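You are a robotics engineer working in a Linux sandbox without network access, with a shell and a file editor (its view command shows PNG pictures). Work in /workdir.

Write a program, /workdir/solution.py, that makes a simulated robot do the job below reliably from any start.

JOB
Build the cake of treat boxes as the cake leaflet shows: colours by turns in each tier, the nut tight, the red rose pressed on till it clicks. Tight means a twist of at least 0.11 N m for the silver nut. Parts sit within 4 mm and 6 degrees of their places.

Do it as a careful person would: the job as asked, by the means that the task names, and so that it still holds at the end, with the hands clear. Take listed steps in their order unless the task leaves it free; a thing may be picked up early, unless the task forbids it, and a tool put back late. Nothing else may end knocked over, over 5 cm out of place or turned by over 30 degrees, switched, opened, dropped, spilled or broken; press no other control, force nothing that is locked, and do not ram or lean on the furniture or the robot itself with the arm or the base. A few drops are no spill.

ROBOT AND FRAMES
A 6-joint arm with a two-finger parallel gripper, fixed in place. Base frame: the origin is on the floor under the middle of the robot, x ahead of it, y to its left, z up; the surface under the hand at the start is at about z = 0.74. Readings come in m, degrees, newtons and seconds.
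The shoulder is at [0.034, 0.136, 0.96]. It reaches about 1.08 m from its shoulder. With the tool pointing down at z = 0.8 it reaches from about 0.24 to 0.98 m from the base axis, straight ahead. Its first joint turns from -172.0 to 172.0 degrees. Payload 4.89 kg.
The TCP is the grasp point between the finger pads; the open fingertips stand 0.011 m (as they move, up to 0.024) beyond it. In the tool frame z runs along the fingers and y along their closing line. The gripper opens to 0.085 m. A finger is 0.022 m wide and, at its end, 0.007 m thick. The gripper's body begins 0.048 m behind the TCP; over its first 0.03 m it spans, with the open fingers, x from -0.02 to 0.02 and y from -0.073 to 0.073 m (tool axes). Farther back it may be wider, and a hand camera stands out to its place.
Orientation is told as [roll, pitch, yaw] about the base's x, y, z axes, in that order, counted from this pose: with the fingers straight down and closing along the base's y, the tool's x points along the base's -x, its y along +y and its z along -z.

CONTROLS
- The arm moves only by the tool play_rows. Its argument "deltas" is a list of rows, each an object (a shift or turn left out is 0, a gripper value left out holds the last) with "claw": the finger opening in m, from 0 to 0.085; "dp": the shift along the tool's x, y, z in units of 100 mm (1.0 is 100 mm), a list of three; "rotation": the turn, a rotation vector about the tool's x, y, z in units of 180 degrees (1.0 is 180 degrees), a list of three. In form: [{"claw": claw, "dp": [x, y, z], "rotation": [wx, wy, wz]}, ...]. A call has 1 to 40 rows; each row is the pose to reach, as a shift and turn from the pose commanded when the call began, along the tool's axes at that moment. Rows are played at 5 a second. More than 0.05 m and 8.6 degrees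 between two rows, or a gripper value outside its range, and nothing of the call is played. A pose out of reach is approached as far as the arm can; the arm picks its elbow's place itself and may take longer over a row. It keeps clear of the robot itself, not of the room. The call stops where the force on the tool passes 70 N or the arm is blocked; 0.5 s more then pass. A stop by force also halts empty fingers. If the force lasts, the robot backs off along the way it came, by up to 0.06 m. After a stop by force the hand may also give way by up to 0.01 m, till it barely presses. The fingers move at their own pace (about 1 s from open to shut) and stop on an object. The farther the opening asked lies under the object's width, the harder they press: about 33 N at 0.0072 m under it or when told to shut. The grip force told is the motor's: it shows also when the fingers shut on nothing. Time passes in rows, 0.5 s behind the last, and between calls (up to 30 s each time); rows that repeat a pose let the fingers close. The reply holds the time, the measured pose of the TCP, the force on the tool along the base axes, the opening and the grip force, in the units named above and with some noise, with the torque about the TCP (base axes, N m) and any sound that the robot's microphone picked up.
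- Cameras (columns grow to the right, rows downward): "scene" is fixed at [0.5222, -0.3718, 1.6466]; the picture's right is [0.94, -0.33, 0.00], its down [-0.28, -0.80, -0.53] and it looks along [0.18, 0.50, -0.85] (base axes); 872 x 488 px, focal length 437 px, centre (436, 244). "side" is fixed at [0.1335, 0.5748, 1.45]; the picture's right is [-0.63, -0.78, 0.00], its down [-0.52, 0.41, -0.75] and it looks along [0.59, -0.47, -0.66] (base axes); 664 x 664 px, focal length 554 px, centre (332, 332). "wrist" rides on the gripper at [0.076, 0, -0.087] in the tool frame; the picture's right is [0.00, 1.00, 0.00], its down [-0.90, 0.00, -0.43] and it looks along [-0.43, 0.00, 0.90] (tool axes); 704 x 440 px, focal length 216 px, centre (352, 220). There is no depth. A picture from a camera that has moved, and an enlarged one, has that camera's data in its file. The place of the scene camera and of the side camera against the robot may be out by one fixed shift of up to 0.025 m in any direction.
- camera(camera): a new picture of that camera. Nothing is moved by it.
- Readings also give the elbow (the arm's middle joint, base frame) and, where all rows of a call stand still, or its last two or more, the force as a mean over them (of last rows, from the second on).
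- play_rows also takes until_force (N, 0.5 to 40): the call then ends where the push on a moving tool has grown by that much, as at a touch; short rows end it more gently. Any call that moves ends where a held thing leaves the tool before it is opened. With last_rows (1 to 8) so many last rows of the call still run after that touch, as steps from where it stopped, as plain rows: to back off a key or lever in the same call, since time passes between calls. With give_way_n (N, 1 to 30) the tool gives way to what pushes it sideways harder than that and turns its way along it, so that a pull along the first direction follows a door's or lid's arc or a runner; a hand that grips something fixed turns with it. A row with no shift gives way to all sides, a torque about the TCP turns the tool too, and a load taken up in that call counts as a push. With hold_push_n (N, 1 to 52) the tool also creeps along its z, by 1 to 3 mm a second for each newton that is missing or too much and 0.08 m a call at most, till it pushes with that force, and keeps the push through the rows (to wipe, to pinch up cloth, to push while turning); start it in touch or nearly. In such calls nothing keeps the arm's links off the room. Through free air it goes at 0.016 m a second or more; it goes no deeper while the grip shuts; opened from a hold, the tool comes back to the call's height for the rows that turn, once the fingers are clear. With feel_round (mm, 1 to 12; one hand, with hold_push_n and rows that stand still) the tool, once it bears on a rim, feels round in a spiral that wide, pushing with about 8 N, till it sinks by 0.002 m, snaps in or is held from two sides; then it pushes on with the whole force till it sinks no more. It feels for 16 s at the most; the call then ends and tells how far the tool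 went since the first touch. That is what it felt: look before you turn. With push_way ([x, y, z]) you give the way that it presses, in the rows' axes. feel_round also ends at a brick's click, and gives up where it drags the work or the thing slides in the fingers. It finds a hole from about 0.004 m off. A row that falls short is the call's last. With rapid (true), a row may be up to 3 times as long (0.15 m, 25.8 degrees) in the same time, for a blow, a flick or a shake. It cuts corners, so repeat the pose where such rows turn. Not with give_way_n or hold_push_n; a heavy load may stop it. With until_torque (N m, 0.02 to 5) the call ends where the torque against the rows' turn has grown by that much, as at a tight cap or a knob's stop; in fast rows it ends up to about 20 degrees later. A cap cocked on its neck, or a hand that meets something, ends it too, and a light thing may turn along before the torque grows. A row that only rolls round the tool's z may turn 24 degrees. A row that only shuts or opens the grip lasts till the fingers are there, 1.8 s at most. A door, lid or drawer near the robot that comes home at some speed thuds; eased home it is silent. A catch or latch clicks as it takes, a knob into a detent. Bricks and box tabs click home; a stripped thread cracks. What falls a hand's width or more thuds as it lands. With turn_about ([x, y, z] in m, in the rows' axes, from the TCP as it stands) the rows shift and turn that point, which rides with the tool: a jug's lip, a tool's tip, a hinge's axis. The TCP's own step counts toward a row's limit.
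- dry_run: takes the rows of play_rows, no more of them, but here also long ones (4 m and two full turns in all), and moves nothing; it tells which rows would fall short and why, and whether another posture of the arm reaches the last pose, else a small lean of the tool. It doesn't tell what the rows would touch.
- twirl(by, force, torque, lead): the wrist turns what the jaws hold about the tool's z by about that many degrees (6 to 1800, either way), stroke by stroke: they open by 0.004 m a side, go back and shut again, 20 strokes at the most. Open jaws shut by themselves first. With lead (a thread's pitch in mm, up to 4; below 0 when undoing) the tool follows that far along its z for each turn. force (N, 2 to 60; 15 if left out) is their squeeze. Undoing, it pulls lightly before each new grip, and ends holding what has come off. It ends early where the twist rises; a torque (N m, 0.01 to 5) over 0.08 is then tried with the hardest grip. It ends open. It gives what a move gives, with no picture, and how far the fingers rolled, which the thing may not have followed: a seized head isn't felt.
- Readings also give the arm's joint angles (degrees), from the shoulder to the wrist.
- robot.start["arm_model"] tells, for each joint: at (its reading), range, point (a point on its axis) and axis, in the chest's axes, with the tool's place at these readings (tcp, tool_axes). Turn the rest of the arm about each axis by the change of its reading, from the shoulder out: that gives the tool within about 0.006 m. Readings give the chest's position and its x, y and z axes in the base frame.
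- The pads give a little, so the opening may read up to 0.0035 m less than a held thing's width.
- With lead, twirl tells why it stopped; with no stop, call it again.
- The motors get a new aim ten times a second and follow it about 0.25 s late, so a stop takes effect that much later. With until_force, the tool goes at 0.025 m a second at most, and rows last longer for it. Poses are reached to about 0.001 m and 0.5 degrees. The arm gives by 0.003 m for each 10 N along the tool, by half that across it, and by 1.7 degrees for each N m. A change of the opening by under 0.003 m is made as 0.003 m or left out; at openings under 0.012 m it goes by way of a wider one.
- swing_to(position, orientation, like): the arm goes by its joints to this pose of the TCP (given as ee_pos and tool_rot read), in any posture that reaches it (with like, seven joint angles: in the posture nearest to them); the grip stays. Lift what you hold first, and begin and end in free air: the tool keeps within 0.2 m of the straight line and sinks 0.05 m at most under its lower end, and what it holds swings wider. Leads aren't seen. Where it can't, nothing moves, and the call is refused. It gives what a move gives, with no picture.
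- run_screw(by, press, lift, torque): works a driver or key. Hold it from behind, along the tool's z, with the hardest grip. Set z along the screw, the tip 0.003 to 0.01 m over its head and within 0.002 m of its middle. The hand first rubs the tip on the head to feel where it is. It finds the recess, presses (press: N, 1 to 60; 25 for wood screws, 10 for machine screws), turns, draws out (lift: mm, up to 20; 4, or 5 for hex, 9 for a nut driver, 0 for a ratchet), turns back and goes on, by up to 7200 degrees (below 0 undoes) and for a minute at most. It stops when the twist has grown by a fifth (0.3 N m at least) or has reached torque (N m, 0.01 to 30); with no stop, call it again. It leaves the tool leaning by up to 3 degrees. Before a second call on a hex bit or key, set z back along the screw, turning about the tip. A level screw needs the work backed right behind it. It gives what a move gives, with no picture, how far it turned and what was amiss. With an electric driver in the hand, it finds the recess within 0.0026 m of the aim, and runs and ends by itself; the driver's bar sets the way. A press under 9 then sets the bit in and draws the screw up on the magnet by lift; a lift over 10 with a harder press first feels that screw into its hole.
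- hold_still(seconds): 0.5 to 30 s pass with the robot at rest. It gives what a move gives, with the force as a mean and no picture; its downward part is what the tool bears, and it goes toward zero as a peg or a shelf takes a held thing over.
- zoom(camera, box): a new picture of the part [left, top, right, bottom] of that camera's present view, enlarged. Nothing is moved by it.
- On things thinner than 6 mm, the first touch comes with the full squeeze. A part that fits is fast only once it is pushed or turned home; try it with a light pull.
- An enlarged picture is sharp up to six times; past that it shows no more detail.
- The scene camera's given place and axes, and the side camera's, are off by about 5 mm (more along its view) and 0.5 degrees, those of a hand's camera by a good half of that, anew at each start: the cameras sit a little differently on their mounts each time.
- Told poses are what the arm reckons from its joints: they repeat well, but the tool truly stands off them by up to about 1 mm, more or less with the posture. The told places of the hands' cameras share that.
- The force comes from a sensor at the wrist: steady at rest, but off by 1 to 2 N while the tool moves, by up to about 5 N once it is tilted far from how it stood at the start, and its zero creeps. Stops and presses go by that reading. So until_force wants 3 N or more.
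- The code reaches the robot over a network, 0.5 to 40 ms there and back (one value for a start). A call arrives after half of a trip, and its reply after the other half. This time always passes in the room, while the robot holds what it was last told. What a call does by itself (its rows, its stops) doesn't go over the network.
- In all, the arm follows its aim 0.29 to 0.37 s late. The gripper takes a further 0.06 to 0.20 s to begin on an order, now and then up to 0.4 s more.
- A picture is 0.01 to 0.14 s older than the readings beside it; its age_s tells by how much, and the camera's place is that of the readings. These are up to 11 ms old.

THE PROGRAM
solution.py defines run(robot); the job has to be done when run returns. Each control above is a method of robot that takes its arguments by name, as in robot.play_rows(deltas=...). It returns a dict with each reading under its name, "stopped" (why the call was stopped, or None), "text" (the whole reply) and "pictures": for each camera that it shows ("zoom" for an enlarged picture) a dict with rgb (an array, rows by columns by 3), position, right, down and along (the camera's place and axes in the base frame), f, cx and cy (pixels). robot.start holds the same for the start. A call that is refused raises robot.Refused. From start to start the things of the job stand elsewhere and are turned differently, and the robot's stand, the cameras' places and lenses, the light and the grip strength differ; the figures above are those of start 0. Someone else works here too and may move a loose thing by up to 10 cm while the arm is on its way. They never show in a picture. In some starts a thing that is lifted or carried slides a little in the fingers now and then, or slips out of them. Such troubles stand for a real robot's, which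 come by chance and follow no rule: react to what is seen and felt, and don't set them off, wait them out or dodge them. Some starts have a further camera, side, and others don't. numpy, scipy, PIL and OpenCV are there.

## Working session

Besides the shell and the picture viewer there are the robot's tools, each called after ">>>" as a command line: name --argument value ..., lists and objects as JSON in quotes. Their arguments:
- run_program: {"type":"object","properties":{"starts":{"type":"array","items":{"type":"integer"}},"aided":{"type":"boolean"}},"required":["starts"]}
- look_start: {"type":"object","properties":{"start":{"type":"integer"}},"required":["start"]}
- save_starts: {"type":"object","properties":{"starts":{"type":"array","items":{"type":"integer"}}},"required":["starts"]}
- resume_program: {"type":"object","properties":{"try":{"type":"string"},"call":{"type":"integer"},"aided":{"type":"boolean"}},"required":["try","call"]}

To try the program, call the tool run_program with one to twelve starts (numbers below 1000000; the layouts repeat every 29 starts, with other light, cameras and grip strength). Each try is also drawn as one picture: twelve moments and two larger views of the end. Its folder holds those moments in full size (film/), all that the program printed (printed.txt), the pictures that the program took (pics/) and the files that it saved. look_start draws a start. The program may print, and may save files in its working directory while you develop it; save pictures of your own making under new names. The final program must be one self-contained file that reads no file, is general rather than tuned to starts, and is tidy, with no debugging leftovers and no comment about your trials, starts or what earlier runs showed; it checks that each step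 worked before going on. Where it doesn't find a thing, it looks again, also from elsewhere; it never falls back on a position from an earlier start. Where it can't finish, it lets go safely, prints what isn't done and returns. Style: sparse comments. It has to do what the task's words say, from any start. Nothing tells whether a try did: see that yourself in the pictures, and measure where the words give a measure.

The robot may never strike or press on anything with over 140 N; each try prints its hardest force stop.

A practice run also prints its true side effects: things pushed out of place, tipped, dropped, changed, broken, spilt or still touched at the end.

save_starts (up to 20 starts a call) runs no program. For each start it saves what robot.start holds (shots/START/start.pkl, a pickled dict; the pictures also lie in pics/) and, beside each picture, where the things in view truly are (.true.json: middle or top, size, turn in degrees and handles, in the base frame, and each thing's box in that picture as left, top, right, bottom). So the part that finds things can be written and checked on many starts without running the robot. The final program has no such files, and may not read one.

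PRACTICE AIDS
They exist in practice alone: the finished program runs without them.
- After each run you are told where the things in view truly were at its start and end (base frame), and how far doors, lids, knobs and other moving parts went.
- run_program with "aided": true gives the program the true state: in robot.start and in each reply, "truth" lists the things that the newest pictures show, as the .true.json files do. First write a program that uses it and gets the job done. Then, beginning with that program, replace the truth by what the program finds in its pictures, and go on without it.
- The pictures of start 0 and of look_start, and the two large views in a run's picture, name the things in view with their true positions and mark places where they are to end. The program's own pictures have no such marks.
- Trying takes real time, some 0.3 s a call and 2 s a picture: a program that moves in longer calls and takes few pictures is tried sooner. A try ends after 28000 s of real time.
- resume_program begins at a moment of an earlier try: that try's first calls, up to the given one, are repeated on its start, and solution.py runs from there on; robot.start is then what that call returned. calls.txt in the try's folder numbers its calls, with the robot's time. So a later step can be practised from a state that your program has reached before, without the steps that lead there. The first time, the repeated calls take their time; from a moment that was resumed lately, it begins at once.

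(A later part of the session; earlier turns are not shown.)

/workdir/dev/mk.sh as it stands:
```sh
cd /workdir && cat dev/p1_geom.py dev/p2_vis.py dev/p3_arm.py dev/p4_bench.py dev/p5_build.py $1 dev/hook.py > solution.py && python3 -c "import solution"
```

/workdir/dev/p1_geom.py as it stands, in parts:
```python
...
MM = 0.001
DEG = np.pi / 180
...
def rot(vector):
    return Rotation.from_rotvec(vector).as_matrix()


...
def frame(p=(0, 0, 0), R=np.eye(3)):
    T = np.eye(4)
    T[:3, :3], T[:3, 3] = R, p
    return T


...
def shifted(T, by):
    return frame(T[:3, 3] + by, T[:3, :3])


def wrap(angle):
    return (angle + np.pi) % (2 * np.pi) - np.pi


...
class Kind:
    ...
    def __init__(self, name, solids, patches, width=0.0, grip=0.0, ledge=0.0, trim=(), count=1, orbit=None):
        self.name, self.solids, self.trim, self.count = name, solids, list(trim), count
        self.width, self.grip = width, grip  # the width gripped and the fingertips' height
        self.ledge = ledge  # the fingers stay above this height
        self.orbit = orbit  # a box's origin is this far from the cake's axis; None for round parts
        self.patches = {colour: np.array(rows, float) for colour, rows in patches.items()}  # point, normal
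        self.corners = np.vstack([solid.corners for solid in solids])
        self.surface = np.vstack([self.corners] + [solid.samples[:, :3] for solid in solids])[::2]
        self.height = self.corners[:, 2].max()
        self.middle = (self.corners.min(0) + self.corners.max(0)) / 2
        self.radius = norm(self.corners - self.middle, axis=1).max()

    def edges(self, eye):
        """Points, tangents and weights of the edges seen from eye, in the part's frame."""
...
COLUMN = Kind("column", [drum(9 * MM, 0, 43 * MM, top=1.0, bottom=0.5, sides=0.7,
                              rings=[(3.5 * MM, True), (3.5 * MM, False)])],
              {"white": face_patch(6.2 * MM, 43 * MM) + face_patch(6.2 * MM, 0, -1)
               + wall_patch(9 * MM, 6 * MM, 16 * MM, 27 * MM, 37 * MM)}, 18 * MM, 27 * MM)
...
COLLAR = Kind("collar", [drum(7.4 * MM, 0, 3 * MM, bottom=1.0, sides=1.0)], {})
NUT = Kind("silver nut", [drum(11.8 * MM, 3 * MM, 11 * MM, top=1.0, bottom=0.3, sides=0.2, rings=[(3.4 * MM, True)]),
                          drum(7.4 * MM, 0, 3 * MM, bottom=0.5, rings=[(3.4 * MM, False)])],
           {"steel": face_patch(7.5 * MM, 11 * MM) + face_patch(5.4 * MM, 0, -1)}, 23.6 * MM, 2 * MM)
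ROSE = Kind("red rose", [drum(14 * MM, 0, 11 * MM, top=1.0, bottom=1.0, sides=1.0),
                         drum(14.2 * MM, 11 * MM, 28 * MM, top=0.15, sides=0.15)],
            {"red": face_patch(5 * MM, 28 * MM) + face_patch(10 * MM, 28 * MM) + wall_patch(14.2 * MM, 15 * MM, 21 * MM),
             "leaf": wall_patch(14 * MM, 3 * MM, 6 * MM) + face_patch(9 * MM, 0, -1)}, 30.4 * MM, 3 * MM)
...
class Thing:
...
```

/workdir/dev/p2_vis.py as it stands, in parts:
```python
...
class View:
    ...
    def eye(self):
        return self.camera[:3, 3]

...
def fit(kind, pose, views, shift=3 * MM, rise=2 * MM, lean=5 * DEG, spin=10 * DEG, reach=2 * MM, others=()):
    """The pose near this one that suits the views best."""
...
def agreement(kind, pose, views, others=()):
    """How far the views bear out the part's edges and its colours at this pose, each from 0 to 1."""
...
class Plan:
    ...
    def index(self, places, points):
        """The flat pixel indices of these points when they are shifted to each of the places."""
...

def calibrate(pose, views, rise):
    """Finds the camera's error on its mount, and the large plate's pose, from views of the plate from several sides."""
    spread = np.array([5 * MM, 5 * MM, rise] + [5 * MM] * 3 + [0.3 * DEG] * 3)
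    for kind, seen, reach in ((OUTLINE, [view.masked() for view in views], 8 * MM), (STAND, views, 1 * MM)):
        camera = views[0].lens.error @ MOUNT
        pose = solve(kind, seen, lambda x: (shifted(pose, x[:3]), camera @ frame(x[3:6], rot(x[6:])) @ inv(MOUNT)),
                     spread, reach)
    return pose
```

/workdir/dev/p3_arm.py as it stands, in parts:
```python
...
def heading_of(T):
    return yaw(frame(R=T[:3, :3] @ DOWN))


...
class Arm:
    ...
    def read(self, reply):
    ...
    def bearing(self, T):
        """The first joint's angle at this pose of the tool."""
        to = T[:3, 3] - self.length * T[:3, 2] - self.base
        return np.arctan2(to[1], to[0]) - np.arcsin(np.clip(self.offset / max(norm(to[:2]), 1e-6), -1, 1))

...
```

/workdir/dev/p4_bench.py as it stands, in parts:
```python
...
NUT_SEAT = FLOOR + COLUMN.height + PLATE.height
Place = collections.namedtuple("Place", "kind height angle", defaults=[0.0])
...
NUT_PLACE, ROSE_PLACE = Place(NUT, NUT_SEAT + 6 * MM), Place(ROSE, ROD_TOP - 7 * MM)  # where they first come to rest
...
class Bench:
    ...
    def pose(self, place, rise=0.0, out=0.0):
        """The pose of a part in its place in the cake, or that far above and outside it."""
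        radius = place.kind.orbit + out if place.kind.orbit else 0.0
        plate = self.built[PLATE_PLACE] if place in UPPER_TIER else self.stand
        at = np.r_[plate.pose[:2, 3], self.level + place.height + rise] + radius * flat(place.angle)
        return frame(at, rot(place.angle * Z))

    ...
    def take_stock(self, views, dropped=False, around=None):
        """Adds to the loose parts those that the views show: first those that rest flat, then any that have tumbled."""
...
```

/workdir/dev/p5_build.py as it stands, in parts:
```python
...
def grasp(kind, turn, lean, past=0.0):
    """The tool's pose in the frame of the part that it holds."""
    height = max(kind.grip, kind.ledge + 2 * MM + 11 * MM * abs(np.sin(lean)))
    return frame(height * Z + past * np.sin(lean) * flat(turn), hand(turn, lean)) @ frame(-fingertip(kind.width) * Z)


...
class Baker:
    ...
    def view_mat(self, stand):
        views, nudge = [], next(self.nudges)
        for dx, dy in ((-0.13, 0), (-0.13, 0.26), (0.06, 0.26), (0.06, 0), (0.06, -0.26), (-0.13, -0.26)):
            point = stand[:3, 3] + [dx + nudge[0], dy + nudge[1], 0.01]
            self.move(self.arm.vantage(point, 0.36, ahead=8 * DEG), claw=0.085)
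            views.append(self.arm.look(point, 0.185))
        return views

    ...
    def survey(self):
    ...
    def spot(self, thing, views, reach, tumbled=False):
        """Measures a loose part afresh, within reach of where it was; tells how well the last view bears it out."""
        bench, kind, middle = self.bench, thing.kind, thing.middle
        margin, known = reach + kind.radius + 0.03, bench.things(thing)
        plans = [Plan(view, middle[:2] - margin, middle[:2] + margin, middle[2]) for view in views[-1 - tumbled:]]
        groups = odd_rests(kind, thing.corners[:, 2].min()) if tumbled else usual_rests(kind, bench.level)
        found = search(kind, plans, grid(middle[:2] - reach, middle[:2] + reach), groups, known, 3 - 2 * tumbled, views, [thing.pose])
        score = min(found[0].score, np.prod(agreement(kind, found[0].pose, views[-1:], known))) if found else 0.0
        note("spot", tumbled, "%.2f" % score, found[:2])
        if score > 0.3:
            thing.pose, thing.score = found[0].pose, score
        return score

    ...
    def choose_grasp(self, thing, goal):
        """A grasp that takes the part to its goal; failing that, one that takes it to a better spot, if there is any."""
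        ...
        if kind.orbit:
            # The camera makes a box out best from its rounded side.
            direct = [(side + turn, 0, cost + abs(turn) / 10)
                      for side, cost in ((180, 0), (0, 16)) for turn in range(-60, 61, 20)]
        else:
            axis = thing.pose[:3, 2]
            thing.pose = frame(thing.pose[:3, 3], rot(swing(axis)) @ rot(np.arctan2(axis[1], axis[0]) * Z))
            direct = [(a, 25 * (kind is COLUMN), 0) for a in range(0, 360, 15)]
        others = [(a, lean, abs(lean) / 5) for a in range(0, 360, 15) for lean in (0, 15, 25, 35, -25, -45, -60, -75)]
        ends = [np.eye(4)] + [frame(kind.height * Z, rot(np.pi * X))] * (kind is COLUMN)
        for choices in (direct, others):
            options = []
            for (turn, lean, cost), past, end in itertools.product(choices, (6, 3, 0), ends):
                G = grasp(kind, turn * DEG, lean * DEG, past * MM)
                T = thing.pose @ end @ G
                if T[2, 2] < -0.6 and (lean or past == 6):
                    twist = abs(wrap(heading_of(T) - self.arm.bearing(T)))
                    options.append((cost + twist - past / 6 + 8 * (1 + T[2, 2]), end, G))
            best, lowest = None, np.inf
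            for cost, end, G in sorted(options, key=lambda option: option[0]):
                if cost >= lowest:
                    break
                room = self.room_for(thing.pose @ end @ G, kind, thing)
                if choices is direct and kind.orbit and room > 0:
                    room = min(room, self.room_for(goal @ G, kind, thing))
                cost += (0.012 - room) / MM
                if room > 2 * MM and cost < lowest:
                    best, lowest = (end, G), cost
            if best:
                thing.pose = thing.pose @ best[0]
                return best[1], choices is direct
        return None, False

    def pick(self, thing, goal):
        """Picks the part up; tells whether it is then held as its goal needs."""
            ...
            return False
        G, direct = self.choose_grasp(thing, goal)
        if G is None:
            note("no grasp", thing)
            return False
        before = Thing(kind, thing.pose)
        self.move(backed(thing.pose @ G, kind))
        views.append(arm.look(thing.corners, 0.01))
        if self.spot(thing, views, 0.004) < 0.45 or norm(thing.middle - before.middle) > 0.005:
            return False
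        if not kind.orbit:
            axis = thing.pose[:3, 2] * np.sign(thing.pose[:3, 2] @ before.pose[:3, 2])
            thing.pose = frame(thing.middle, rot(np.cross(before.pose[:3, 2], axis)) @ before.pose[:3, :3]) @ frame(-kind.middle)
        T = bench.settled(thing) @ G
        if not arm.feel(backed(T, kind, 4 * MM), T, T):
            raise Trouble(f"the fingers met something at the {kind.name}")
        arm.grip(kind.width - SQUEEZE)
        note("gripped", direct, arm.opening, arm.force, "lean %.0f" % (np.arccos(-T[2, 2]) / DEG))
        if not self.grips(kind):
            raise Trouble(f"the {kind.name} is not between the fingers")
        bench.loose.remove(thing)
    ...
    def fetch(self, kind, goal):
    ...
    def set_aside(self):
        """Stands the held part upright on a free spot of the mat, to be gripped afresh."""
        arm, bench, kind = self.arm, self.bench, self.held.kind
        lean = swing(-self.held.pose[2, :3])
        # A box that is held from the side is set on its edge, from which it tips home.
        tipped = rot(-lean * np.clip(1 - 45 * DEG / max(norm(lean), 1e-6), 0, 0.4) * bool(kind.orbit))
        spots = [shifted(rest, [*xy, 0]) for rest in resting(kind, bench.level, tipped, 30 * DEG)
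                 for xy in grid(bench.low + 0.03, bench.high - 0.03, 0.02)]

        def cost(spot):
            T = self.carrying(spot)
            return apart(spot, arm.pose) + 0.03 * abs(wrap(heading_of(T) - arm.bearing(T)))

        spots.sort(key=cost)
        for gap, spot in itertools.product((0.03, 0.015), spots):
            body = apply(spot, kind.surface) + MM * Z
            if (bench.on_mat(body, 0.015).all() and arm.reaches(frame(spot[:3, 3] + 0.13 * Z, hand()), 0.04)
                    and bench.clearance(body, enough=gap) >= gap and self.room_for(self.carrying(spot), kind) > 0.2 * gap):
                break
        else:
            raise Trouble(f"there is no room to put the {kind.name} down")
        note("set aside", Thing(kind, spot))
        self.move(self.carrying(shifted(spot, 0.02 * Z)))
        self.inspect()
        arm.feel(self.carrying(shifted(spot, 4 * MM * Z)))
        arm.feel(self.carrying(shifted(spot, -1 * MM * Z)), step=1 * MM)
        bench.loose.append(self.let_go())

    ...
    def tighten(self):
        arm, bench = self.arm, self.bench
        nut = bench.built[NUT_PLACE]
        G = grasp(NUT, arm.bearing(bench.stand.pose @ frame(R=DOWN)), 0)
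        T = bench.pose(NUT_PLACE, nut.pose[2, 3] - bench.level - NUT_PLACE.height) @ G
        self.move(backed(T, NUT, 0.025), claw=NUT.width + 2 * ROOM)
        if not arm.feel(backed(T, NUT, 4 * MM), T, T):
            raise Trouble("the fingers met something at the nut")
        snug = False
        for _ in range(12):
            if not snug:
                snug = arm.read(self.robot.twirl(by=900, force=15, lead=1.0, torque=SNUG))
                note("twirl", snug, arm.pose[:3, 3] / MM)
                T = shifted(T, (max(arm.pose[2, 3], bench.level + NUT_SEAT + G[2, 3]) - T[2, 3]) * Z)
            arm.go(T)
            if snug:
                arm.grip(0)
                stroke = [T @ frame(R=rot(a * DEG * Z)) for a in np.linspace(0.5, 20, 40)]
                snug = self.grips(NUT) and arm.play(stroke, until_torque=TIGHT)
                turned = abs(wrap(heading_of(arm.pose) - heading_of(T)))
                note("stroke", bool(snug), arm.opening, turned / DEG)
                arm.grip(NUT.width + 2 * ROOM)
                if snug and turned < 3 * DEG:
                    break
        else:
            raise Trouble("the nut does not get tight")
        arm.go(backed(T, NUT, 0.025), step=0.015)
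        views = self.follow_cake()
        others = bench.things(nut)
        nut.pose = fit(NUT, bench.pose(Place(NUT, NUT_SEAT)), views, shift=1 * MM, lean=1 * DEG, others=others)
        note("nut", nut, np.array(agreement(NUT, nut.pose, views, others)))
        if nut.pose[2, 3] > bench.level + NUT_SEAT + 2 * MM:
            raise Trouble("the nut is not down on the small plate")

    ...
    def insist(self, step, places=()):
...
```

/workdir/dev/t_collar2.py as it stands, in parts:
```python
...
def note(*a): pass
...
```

```bash
cd /workdir && python3 - <<'E'
p='dev/p1_geom.py'; s=open(p).read()
s=s.replace('''        self.radius = norm(self.corners - self.middle, axis=1).max()
''','''        self.radius = norm(self.corners - self.middle, axis=1).max()
        self.over = frame(self.height * Z, rot(np.pi * X))  # turns the part upside down
''')
open(p,'w').write(s)

p='dev/p2_vis.py'; s=open(p).read()
s=s.replace('''def calibrate(pose, views, rise):''','''def collar_side(pose, views):
    """The nut's pose, turned over if the views show its collar on the other side."""
    other = fit(NUT, pose @ NUT.over @ frame(-COLLAR.height * Z), views, 1 * MM, 1 * MM, 2 * DEG, reach=1 * MM)
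    down, up = sorted((pose, other), key=lambda T: T[2, 2])
    note("collar %.2f" % agreement(COLLAR, down, views)[0])
    return down if agreement(COLLAR, down, views)[0] > 0.5 else up


def calibrate(pose, views, rise):''')
open(p,'w').write(s)

p='dev/p5_build.py'; s=open(p).read()
s=s.replace('''            thing.pose, thing.score = found[0].pose, score
        return score''','''            thing.pose, thing.score = collar_side(found[0].pose, views) if kind is NUT else found[0].pose, score
        return score''')
old=s[s.index("        others = [(a, lean, abs(lean) / 5)"):s.index("            best, lowest = None, np.inf")]
new='''        others = [(a, lean, abs(lean) / 5) for a in range(0, 360, 15) for lean in (0, 15, 25, 35, -25, -45, -60, -75)]
        side = np.eye(4)
        if kind in (NUT, ROSE) and thing.pose[2, 2] < -0.4:
            side, direct, others = kind.over, [], [choice for choice in others if choice[1] <= -45]
        for choices in (direct, others):
            options = []
            for (turn, lean, cost), past, end in itertools.product(choices, (6, 3, 0), [np.eye(4)] + [kind.over] * (kind is COLUMN)):
                G = side @ grasp(kind, turn * DEG, lean * DEG, past * MM)
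                T = thing.pose @ end @ G
                if T[2, 2] < -0.48 and (lean or past == 6):
                    twist = abs(wrap(heading_of(T) - self.arm.bearing(T)))
                    options.append((cost + twist - past / 6 + 8 * (1 + T[2, 2]), end, G))
'''
s=s.replace(old,new)
s=s.replace("if room > 2 * MM and cost < lowest:","if room > (2 if choices is direct else 0.5) * MM and cost < lowest:")
old=s[s.index("        if self.spot(thing, views, 0.004) < 0.45"):s.index("            thing.pose = frame(thing.middle, rot(np.cross")]
new='''        score, axis = self.spot(thing, views, 0.004), thing.pose[:3, 2]
        if kind is COLUMN:
            axis = axis * np.sign(axis @ before.pose[:3, 2])
        if score < 0.45 or norm(thing.middle - before.middle) > 0.005 or axis @ before.pose[:3, 2] < 0.9:
            return False
        if not kind.orbit:
'''
s=s.replace(old,new)
old=s[s.index("        # A box that is held from the side"):s.index("        spots = [shifted(rest, [*xy, 0])")]
new='''        # An upturned part is laid on its side first; a box held from the side is set on its edge, to tip home.
        give = 90 * DEG if norm(lean) > 90 * DEG else max(norm(lean) - 45 * DEG, 0) * bool(kind.orbit)
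        tipped = rot(-lean * give / (norm(lean) + 1e-9))
'''
s=s.replace(old,new)
s=s.replace('''        T = bench.pose(NUT_PLACE, nut.pose[2, 3] - bench.level - NUT_PLACE.height) @ G
''','''        T = bench.pose(Place(NUT, NUT_SEAT), 1.5 * MM) @ G
''')
s=s.replace('''                T = shifted(T, (max(arm.pose[2, 3], bench.level + NUT_SEAT + G[2, 3]) - T[2, 3]) * Z)
''','')
s=s.replace("bench.level + NUT_SEAT + 2 * MM:","bench.level + NUT_SEAT + 3 * MM:")
open(p,'w').write(s)
E
sed -n '/def tighten/,/def press_rose/p' dev/p5_build.py
cat > dev/fliptest.py <<'E'


# ---- development only: turns the nut and the rose upside down, then has the program right them
def _build(s):
    s.survey()
    bench = s.bench
    for kind, place in ((NUT, NUT_PLACE), (ROSE, ROSE_PLACE)):
        thing = [t for t in bench.loose if t.kind is kind][0]
        def cg(thing, goal):
            thing.pose = thing.pose @ kind.over
            G, d = Baker.choose_grasp(s, thing, goal)
            thing.pose = thing.pose @ kind.over
            return (None if G is None else kind.over @ G), d
        try:
            for _ in range(4):
                thing = [t for t in bench.loose if t.kind is kind][0]
                if thing.pose[2, 2] < -0.9: break
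                s.choose_grasp = cg
                s.pick(thing, bench.pose(place))
                if s.held:
                    s.held.pose = s.held.pose @ kind.over
                    s.inspect = lambda: None
                    s.set_aside()
                    del s.inspect
                    bench.loose[-1].pose = bench.loose[-1].pose @ kind.over
        except (Trouble, IndexError) as e:
            note("SETUP FAILED", e)
        s.__dict__.pop("choose_grasp", None); s.__dict__.pop("inspect", None)
        note("FLIPPED", [t for t in bench.loose if t.kind is kind])
        bench.loose = []
        bench.take_stock(s.view_mat(bench.stand.pose))
        note("SEEN", [t for t in bench.loose if t.kind is kind], bench.doubtful)
        def step():
            s.fetch(kind, bench.pose(place))
            note("FETCHED", Thing(kind, s.arm.pose @ s.held.pose))
            s.set_aside()
        s.insist(step)
Baker.build = _build
E
sh dev/mk.sh dev/fliptest.py
```

```text
    def tighten(self):
        arm, bench = self.arm, self.bench
        nut = bench.built[NUT_PLACE]
        G = grasp(NUT, arm.bearing(bench.stand.pose @ frame(R=DOWN)), 0)
        T = bench.pose(Place(NUT, NUT_SEAT), 1.5 * MM) @ G
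        self.move(backed(T, NUT, 0.025), claw=NUT.width + 2 * ROOM)
        if not arm.feel(backed(T, NUT, 4 * MM), T, T):
            raise Trouble("the fingers met something at the nut")
        snug = False
        for _ in range(12):
            if not snug:
                snug = arm.read(self.robot.twirl(by=900, force=15, lead=1.0, torque=SNUG))
                note("twirl", snug, arm.pose[:3, 3] / MM)
            arm.go(T)
            if snug:
                arm.grip(0)
                stroke = [T @ frame(R=rot(a * DEG * Z)) for a in np.linspace(0.5, 20, 40)]
                snug = self.grips(NUT) and arm.play(stroke, until_torque=TIGHT)
                turned = abs(wrap(heading_of(arm.pose) - heading_of(T)))
                note("stroke", bool(snug), arm.opening, turned / DEG)
                arm.grip(NUT.width + 2 * ROOM)
                if snug and turned < 3 * DEG:
                    break
        else:
            raise Trouble("the nut does not get tight")
        arm.go(backed(T, NUT, 0.025), step=0.015)
        views = self.follow_cake()
        others = bench.things(nut)
        nut.pose = fit(NUT, bench.pose(Place(NUT, NUT_SEAT)), views, shift=1 * MM, lean=1 * DEG, others=others)
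        note("nut", nut, np.array(agreement(NUT, nut.pose, views, others)))
        if nut.pose[2, 3] > bench.level + NUT_SEAT + 3 * MM:
            raise Trouble("the nut is not down on the small plate")

    def press_rose(self):
```

>>> run_program --starts '[62,63,64,65,66,67]'

```text
start 62: the program ran to its end; ended at 779 s after 256 calls; force stops 0; side effects: none; picture: runs/020_start62/film.png
truly, at the start (base frame, m): cake column middle [0.544, 0.142, 0.771], turned -90.0 degrees; small cake plate middle [0.753, -0.152, 0.775], turned -153.0 degrees; large blue wedge box middle [0.778, 0.243, 0.777], turned -173.0 degrees; large pink wedge box middle [0.614, 0.225, 0.777], turned -160.0 degrees; large blue wedge box middle [0.504, 0.215, 0.777], turned 31.0 degrees; large pink wedge box middle [0.778, 0.334, 0.777], turned 176.0 degrees; large blue wedge box middle [0.674, 0.336, 0.777], turned -170.0 degrees; large pink wedge box middle [0.508, 0.386, 0.777], turned -68.0 degrees; large blue wedge box middle [0.802, 0.43, 0.777], turned 84.0 degrees; large pink wedge box middle [0.647, 0.432, 0.777], turned 149.0 degrees; small green wedge box middle [0.637, -0.094, 0.772], turned 6.0 degrees; small cream wedge box middle [0.64, -0.173, 0.772], turned 171.0 degrees; small green wedge box middle [0.671, -0.276, 0.772], turned 66.0 degrees; small cream wedge box middle [0.549, -0.076, 0.772], turned 20.0 degrees; small green wedge box middle [0.488, -0.191, 0.772], turned 63.0 degrees; small cream wedge box middle [0.499, -0.265, 0.772], turned 120.0 degrees
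truly, at the end (base frame, m): cake column middle [0.544, 0.142, 0.771], turned -90.0 degrees; small cake plate middle [0.753, -0.152, 0.775], turned -153.0 degrees; large blue wedge box middle [0.778, 0.243, 0.777], turned -173.0 degrees; large pink wedge box middle [0.614, 0.225, 0.777], turned -160.0 degrees; large blue wedge box middle [0.504, 0.215, 0.777], turned 31.0 degrees; large pink wedge box middle [0.778, 0.334, 0.777], turned 176.0 degrees; large blue wedge box middle [0.674, 0.336, 0.777], turned -170.0 degrees; large pink wedge box middle [0.508, 0.386, 0.777], turned -68.0 degrees; large blue wedge box middle [0.802, 0.43, 0.777], turned 84.0 degrees; large pink wedge box middle [0.647, 0.432, 0.777], turned 149.0 degrees; small green wedge box middle [0.637, -0.094, 0.772], turned 6.0 degrees; small cream wedge box middle [0.64, -0.173, 0.772], turned 171.0 degrees; small green wedge box middle [0.671, -0.276, 0.772], turned 66.0 degrees; small cream wedge box middle [0.549, -0.076, 0.772], turned 20.0 degrees; small green wedge box middle [0.488, -0.191, 0.772], turned 63.0 degrees; small cream wedge box middle [0.499, -0.265, 0.772], turned 120.0 degrees

start 63: the program ran to its end; ended at 877 s after 317 calls; force stops 0; side effects: none; picture: runs/020_start63/film.png
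truly, at the start (base frame, m): cake column middle [0.653, 0.1, 0.771], turned 178.0 degrees; small cake plate middle [0.854, -0.152, 0.775], turned -90.0 degrees; large blue wedge box middle [0.934, 0.18, 0.777], turned 90.0 degrees; large pink wedge box middle [0.774, 0.191, 0.777], turned 171.0 degrees; large blue wedge box middle [0.67, 0.193, 0.777], turned -177.0 degrees; large pink wedge box middle [0.878, 0.284, 0.777], turned 176.0 degrees; large blue wedge box middle [0.774, 0.286, 0.777], turned -170.0 degrees; large pink wedge box middle [0.611, 0.287, 0.777], turned -161.0 degrees; large blue wedge box middle [0.907, 0.378, 0.777], turned -63.0 degrees; large pink wedge box middle [0.689, 0.386, 0.777], turned -20.0 degrees; small green wedge box middle [0.74, -0.134, 0.772], turned -173.0 degrees; small cream wedge box middle [0.77, -0.267, 0.772], turned 171.0 degrees; small green wedge box middle [0.839, -0.298, 0.772], turned 146.0 degrees; small cream wedge box middle [0.655, -0.135, 0.772], turned 176.0 degrees; small green wedge box middle [0.631, -0.22, 0.772], turned 145.0 degrees; small cream wedge box middle [0.635, -0.31, 0.772], turned -157.0 degrees
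truly, at the end (base frame, m): cake column middle [0.653, 0.1, 0.771], turned 178.0 degrees; small cake plate middle [0.854, -0.152, 0.775], turned -90.0 degrees; large blue wedge box middle [0.934, 0.18, 0.777], turned 90.0 degrees; large pink wedge box middle [0.774, 0.191, 0.777], turned 171.0 degrees; large blue wedge box middle [0.67, 0.193, 0.777], turned -177.0 degrees; large pink wedge box middle [0.878, 0.284, 0.777], turned 176.0 degrees; large blue wedge box middle [0.774, 0.286, 0.777], turned -170.0 degrees; large pink wedge box middle [0.611, 0.287, 0.777], turned -161.0 degrees; large blue wedge box middle [0.907, 0.378, 0.777], turned -63.0 degrees; large pink wedge box middle [0.689, 0.386, 0.777], turned -20.0 degrees; small green wedge box middle [0.74, -0.134, 0.772], turned -173.0 degrees; small cream wedge box middle [0.77, -0.267, 0.772], turned 171.0 degrees; small green wedge box middle [0.839, -0.298, 0.772], turned 146.0 degrees; small cream wedge box middle [0.655, -0.135, 0.772], turned 176.0 degrees; small green wedge box middle [0.631, -0.22, 0.772], turned 145.0 degrees; small cream wedge box middle [0.635, -0.31, 0.772], turned -157.0 degrees

start 64: the program ran to its end; ended at 926 s after 363 calls; force stops 0; side effects: none; picture: runs/020_start64/film.png
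truly, at the start (base frame, m): cake column middle [0.642, 0.195, 0.771], turned 175.0 degrees; small cake plate middle [0.944, -0.115, 0.775], turned -163.0 degrees; large blue wedge box middle [0.928, 0.243, 0.777], turned -173.0 degrees; large pink wedge box middle [0.824, 0.241, 0.777], turned 171.0 degrees; large blue wedge box middle [0.667, 0.265, 0.777], turned 86.0 degrees; large pink wedge box middle [0.928, 0.334, 0.777], turned 176.0 degrees; large blue wedge box middle [0.824, 0.336, 0.777], turned -170.0 degrees; large pink wedge box middle [0.719, 0.386, 0.777], turned -51.0 degrees; large blue wedge box middle [0.99, 0.446, 0.777], turned -142.0 degrees; large pink wedge box middle [0.857, 0.445, 0.777], turned -136.0 degrees; small green wedge box middle [0.79, -0.084, 0.772], turned -173.0 degrees; small cream wedge box middle [0.79, -0.173, 0.772], turned 171.0 degrees; small green wedge box middle [0.868, -0.243, 0.772], turned -125.0 degrees; small cream wedge box middle [0.685, -0.049, 0.772], turned -22.0 degrees; small green wedge box middle [0.709, -0.135, 0.772], turned -149.0 degrees; small cream wedge box middle [0.743, -0.261, 0.772], turned -2.0 degrees
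truly, at the end (base frame, m): cake column middle [0.642, 0.195, 0.771], turned 175.0 degrees; small cake plate middle [0.944, -0.115, 0.775], turned -163.0 degrees; large blue wedge box middle [0.928, 0.243, 0.777], turned -173.0 degrees; large pink wedge box middle [0.824, 0.241, 0.777], turned 171.0 degrees; large blue wedge box middle [0.667, 0.265, 0.777], turned 86.0 degrees; large pink wedge box middle [0.928, 0.334, 0.777], turned 176.0 degrees; large blue wedge box middle [0.824, 0.336, 0.777], turned -170.0 degrees; large pink wedge box middle [0.719, 0.386, 0.777], turned -51.0 degrees; large blue wedge box middle [0.99, 0.446, 0.777], turned -142.0 degrees; large pink wedge box middle [0.857, 0.445, 0.777], turned -136.0 degrees; small green wedge box middle [0.79, -0.084, 0.772], turned -173.0 degrees; small cream wedge box middle [0.79, -0.173, 0.772], turned 171.0 degrees; small green wedge box middle [0.868, -0.243, 0.772], turned -125.0 degrees; small cream wedge box middle [0.685, -0.049, 0.772], turned -22.0 degrees; small green wedge box middle [0.709, -0.135, 0.772], turned -149.0 degrees; small cream wedge box middle [0.743, -0.261, 0.772], turned -2.0 degrees

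start 65: the program ran to its end; ended at 882 s after 342 calls; force stops 0; side effects: none; picture: runs/020_start65/film.png
truly, at the start (base frame, m): cake column middle [0.478, 0.119, 0.761], turned -54.0 degrees; small cake plate middle [0.778, -0.218, 0.775], turned 148.0 degrees; large blue wedge box middle [0.778, 0.193, 0.777], turned -173.0 degrees; large pink wedge box middle [0.674, 0.191, 0.777], turned 171.0 degrees; large blue wedge box middle [0.499, 0.208, 0.777], turned 6.0 degrees; large pink wedge box middle [0.778, 0.283, 0.777], turned 176.0 degrees; large blue wedge box middle [0.674, 0.285, 0.777], turned -170.0 degrees; large pink wedge box middle [0.517, 0.303, 0.777], turned 105.0 degrees; large blue wedge box middle [0.778, 0.375, 0.777], turned 171.0 degrees; large pink wedge box middle [0.674, 0.376, 0.777], turned -177.0 degrees; small green wedge box middle [0.616, -0.163, 0.772], turned -178.0 degrees; small cream wedge box middle [0.657, -0.242, 0.772], turned 103.0 degrees; small green wedge box middle [0.61, -0.345, 0.772], turned 15.0 degrees; small cream wedge box middle [0.555, -0.135, 0.772], turned 176.0 degrees; small green wedge box middle [0.536, -0.245, 0.772], turned 138.0 degrees; small cream wedge box middle [0.533, -0.328, 0.772], turned 84.0 degrees
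truly, at the end (base frame, m): cake column middle [0.478, 0.119, 0.761], turned -54.0 degrees; small cake plate middle [0.778, -0.218, 0.775], turned 148.0 degrees; large blue wedge box middle [0.778, 0.193, 0.777], turned -173.0 degrees; large pink wedge box middle [0.674, 0.191, 0.777], turned 171.0 degrees; large blue wedge box middle [0.499, 0.208, 0.777], turned 6.0 degrees; large pink wedge box middle [0.778, 0.283, 0.777], turned 176.0 degrees; large blue wedge box middle [0.674, 0.285, 0.777], turned -170.0 degrees; large pink wedge box middle [0.517, 0.303, 0.777], turned 105.0 degrees; large blue wedge box middle [0.778, 0.375, 0.777], turned 171.0 degrees; large pink wedge box middle [0.674, 0.376, 0.777], turned -177.0 degrees; small green wedge box middle [0.616, -0.163, 0.772], turned -178.0 degrees; small cream wedge box middle [0.657, -0.242, 0.772], turned 103.0 degrees; small green wedge box middle [0.61, -0.345, 0.772], turned 15.0 degrees; small cream wedge box middle [0.555, -0.135, 0.772], turned 176.0 degrees; small green wedge box middle [0.536, -0.245, 0.772], turned 138.0 degrees; small cream wedge box middle [0.533, -0.328, 0.772], turned 84.0 degrees

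start 66: the program ran to its end; ended at 1162 s after 407 calls; force stops 0; side effects: none; picture: runs/020_start66/film.png
truly, at the start (base frame, m): cake column middle [0.64, 0.266, 0.771], turned -38.0 degrees; small cake plate middle [0.848, -0.22, 0.775], turned 0.0 degrees; large blue wedge box middle [0.859, 0.193, 0.777], turned 177.0 degrees; large pink wedge box middle [0.724, 0.191, 0.777], turned 171.0 degrees; large blue wedge box middle [0.62, 0.192, 0.777], turned -177.0 degrees; large pink wedge box middle [0.828, 0.283, 0.777], turned 176.0 degrees; large blue wedge box middle [0.724, 0.285, 0.777], turned -170.0 degrees; large pink wedge box middle [0.566, 0.343, 0.777], turned 167.0 degrees; large blue wedge box middle [0.851, 0.361, 0.777], turned 0.0 degrees; large pink wedge box middle [0.724, 0.376, 0.777], turned -177.0 degrees; small green wedge box middle [0.677, -0.118, 0.772], turned -89.0 degrees; small cream wedge box middle [0.739, -0.25, 0.772], turned -99.0 degrees; small green wedge box middle [0.759, -0.333, 0.772], turned -62.0 degrees; small cream wedge box middle [0.544, -0.126, 0.772], turned 167.0 degrees; small green wedge box middle [0.545, -0.236, 0.772], turned 19.0 degrees; small cream wedge box middle [0.583, -0.33, 0.772], turned 100.0 degrees
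truly, at the end (base frame, m): cake column middle [0.64, 0.266, 0.771], turned -38.0 degrees; small cake plate middle [0.848, -0.22, 0.775], turned 0.0 degrees; large blue wedge box middle [0.859, 0.193, 0.777], turned 177.0 degrees; large pink wedge box middle [0.724, 0.191, 0.777], turned 171.0 degrees; large blue wedge box middle [0.62, 0.193, 0.777], turned -177.0 degrees; large pink wedge box middle [0.828, 0.283, 0.777], turned 176.0 degrees; large blue wedge box middle [0.724, 0.285, 0.777], turned -170.0 degrees; large pink wedge box middle [0.566, 0.343, 0.777], turned 167.0 degrees; large blue wedge box middle [0.851, 0.361, 0.777], turned 0.0 degrees; large pink wedge box middle [0.724, 0.376, 0.777], turned -177.0 degrees; small green wedge box middle [0.677, -0.118, 0.772], turned -89.0 degrees; small cream wedge box middle [0.739, -0.25, 0.772], turned -99.0 degrees; small green wedge box middle [0.759, -0.333, 0.772], turned -62.0 degrees; small cream wedge box middle [0.544, -0.126, 0.772], turned 167.0 degrees; small green wedge box middle [0.545, -0.236, 0.772], turned 19.0 degrees; small cream wedge box middle [0.583, -0.33, 0.772], turned 100.0 degrees

start 67: the program ran to its end; ended at 379 s after 141 calls; force stops 0; side effects: none; picture: runs/020_start67/film.png
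truly, at the start (base frame, m): cake column middle [0.694, 0.042, 0.771], turned -90.0 degrees; small cake plate middle [0.894, -0.271, 0.775], turned 86.0 degrees; large blue wedge box middle [0.928, 0.143, 0.777], turned -173.0 degrees; large pink wedge box middle [0.824, 0.141, 0.777], turned 171.0 degrees; large blue wedge box middle [0.677, 0.123, 0.777], turned -102.0 degrees; large pink wedge box middle [0.928, 0.234, 0.777], turned 176.0 degrees; large blue wedge box middle [0.824, 0.236, 0.777], turned -170.0 degrees; large pink wedge box middle [0.72, 0.235, 0.777], turned -173.0 degrees; large blue wedge box middle [0.946, 0.34, 0.777], turned -98.0 degrees; large pink wedge box middle [0.756, 0.344, 0.777], turned -150.0 degrees; small green wedge box middle [0.79, -0.184, 0.772], turned -173.0 degrees; small cream wedge box middle [0.79, -0.273, 0.772], turned 171.0 degrees; small green wedge box middle [0.813, -0.369, 0.772], turned -86.0 degrees; small cream wedge box middle [0.674, -0.189, 0.772], turned 120.0 degrees; small green wedge box middle [0.691, -0.304, 0.772], turned 21.0 degrees; small cream wedge box middle [0.665, -0.391, 0.772], turned 136.0 degrees
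truly, at the end (base frame, m): cake column middle [0.694, 0.042, 0.771], turned -90.0 degrees; small cake plate middle [0.894, -0.271, 0.775], turned 86.0 degrees; large blue wedge box middle [0.928, 0.143, 0.777], turned -173.0 degrees; large pink wedge box middle [0.824, 0.141, 0.777], turned 171.0 degrees; large blue wedge box middle [0.677, 0.123, 0.777], turned -102.0 degrees; large pink wedge box middle [0.928, 0.234, 0.777], turned 176.0 degrees; large blue wedge box middle [0.824, 0.236, 0.777], turned -170.0 degrees; large pink wedge box middle [0.72, 0.235, 0.777], turned -173.0 degrees; large blue wedge box middle [0.946, 0.34, 0.777], turned -98.0 degrees; large pink wedge box middle [0.756, 0.344, 0.777], turned -150.0 degrees; small green wedge box middle [0.79, -0.184, 0.772], turned -173.0 degrees; small cream wedge box middle [0.79, -0.273, 0.772], turned 171.0 degrees; small green wedge box middle [0.813, -0.369, 0.772], turned -86.0 degrees; small cream wedge box middle [0.674, -0.189, 0.772], turned 120.0 degrees; small green wedge box middle [0.691, -0.304, 0.772], turned 21.0 degrees; small cream wedge box middle [0.665, -0.391, 0.772], turned 136.0 degrees
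```

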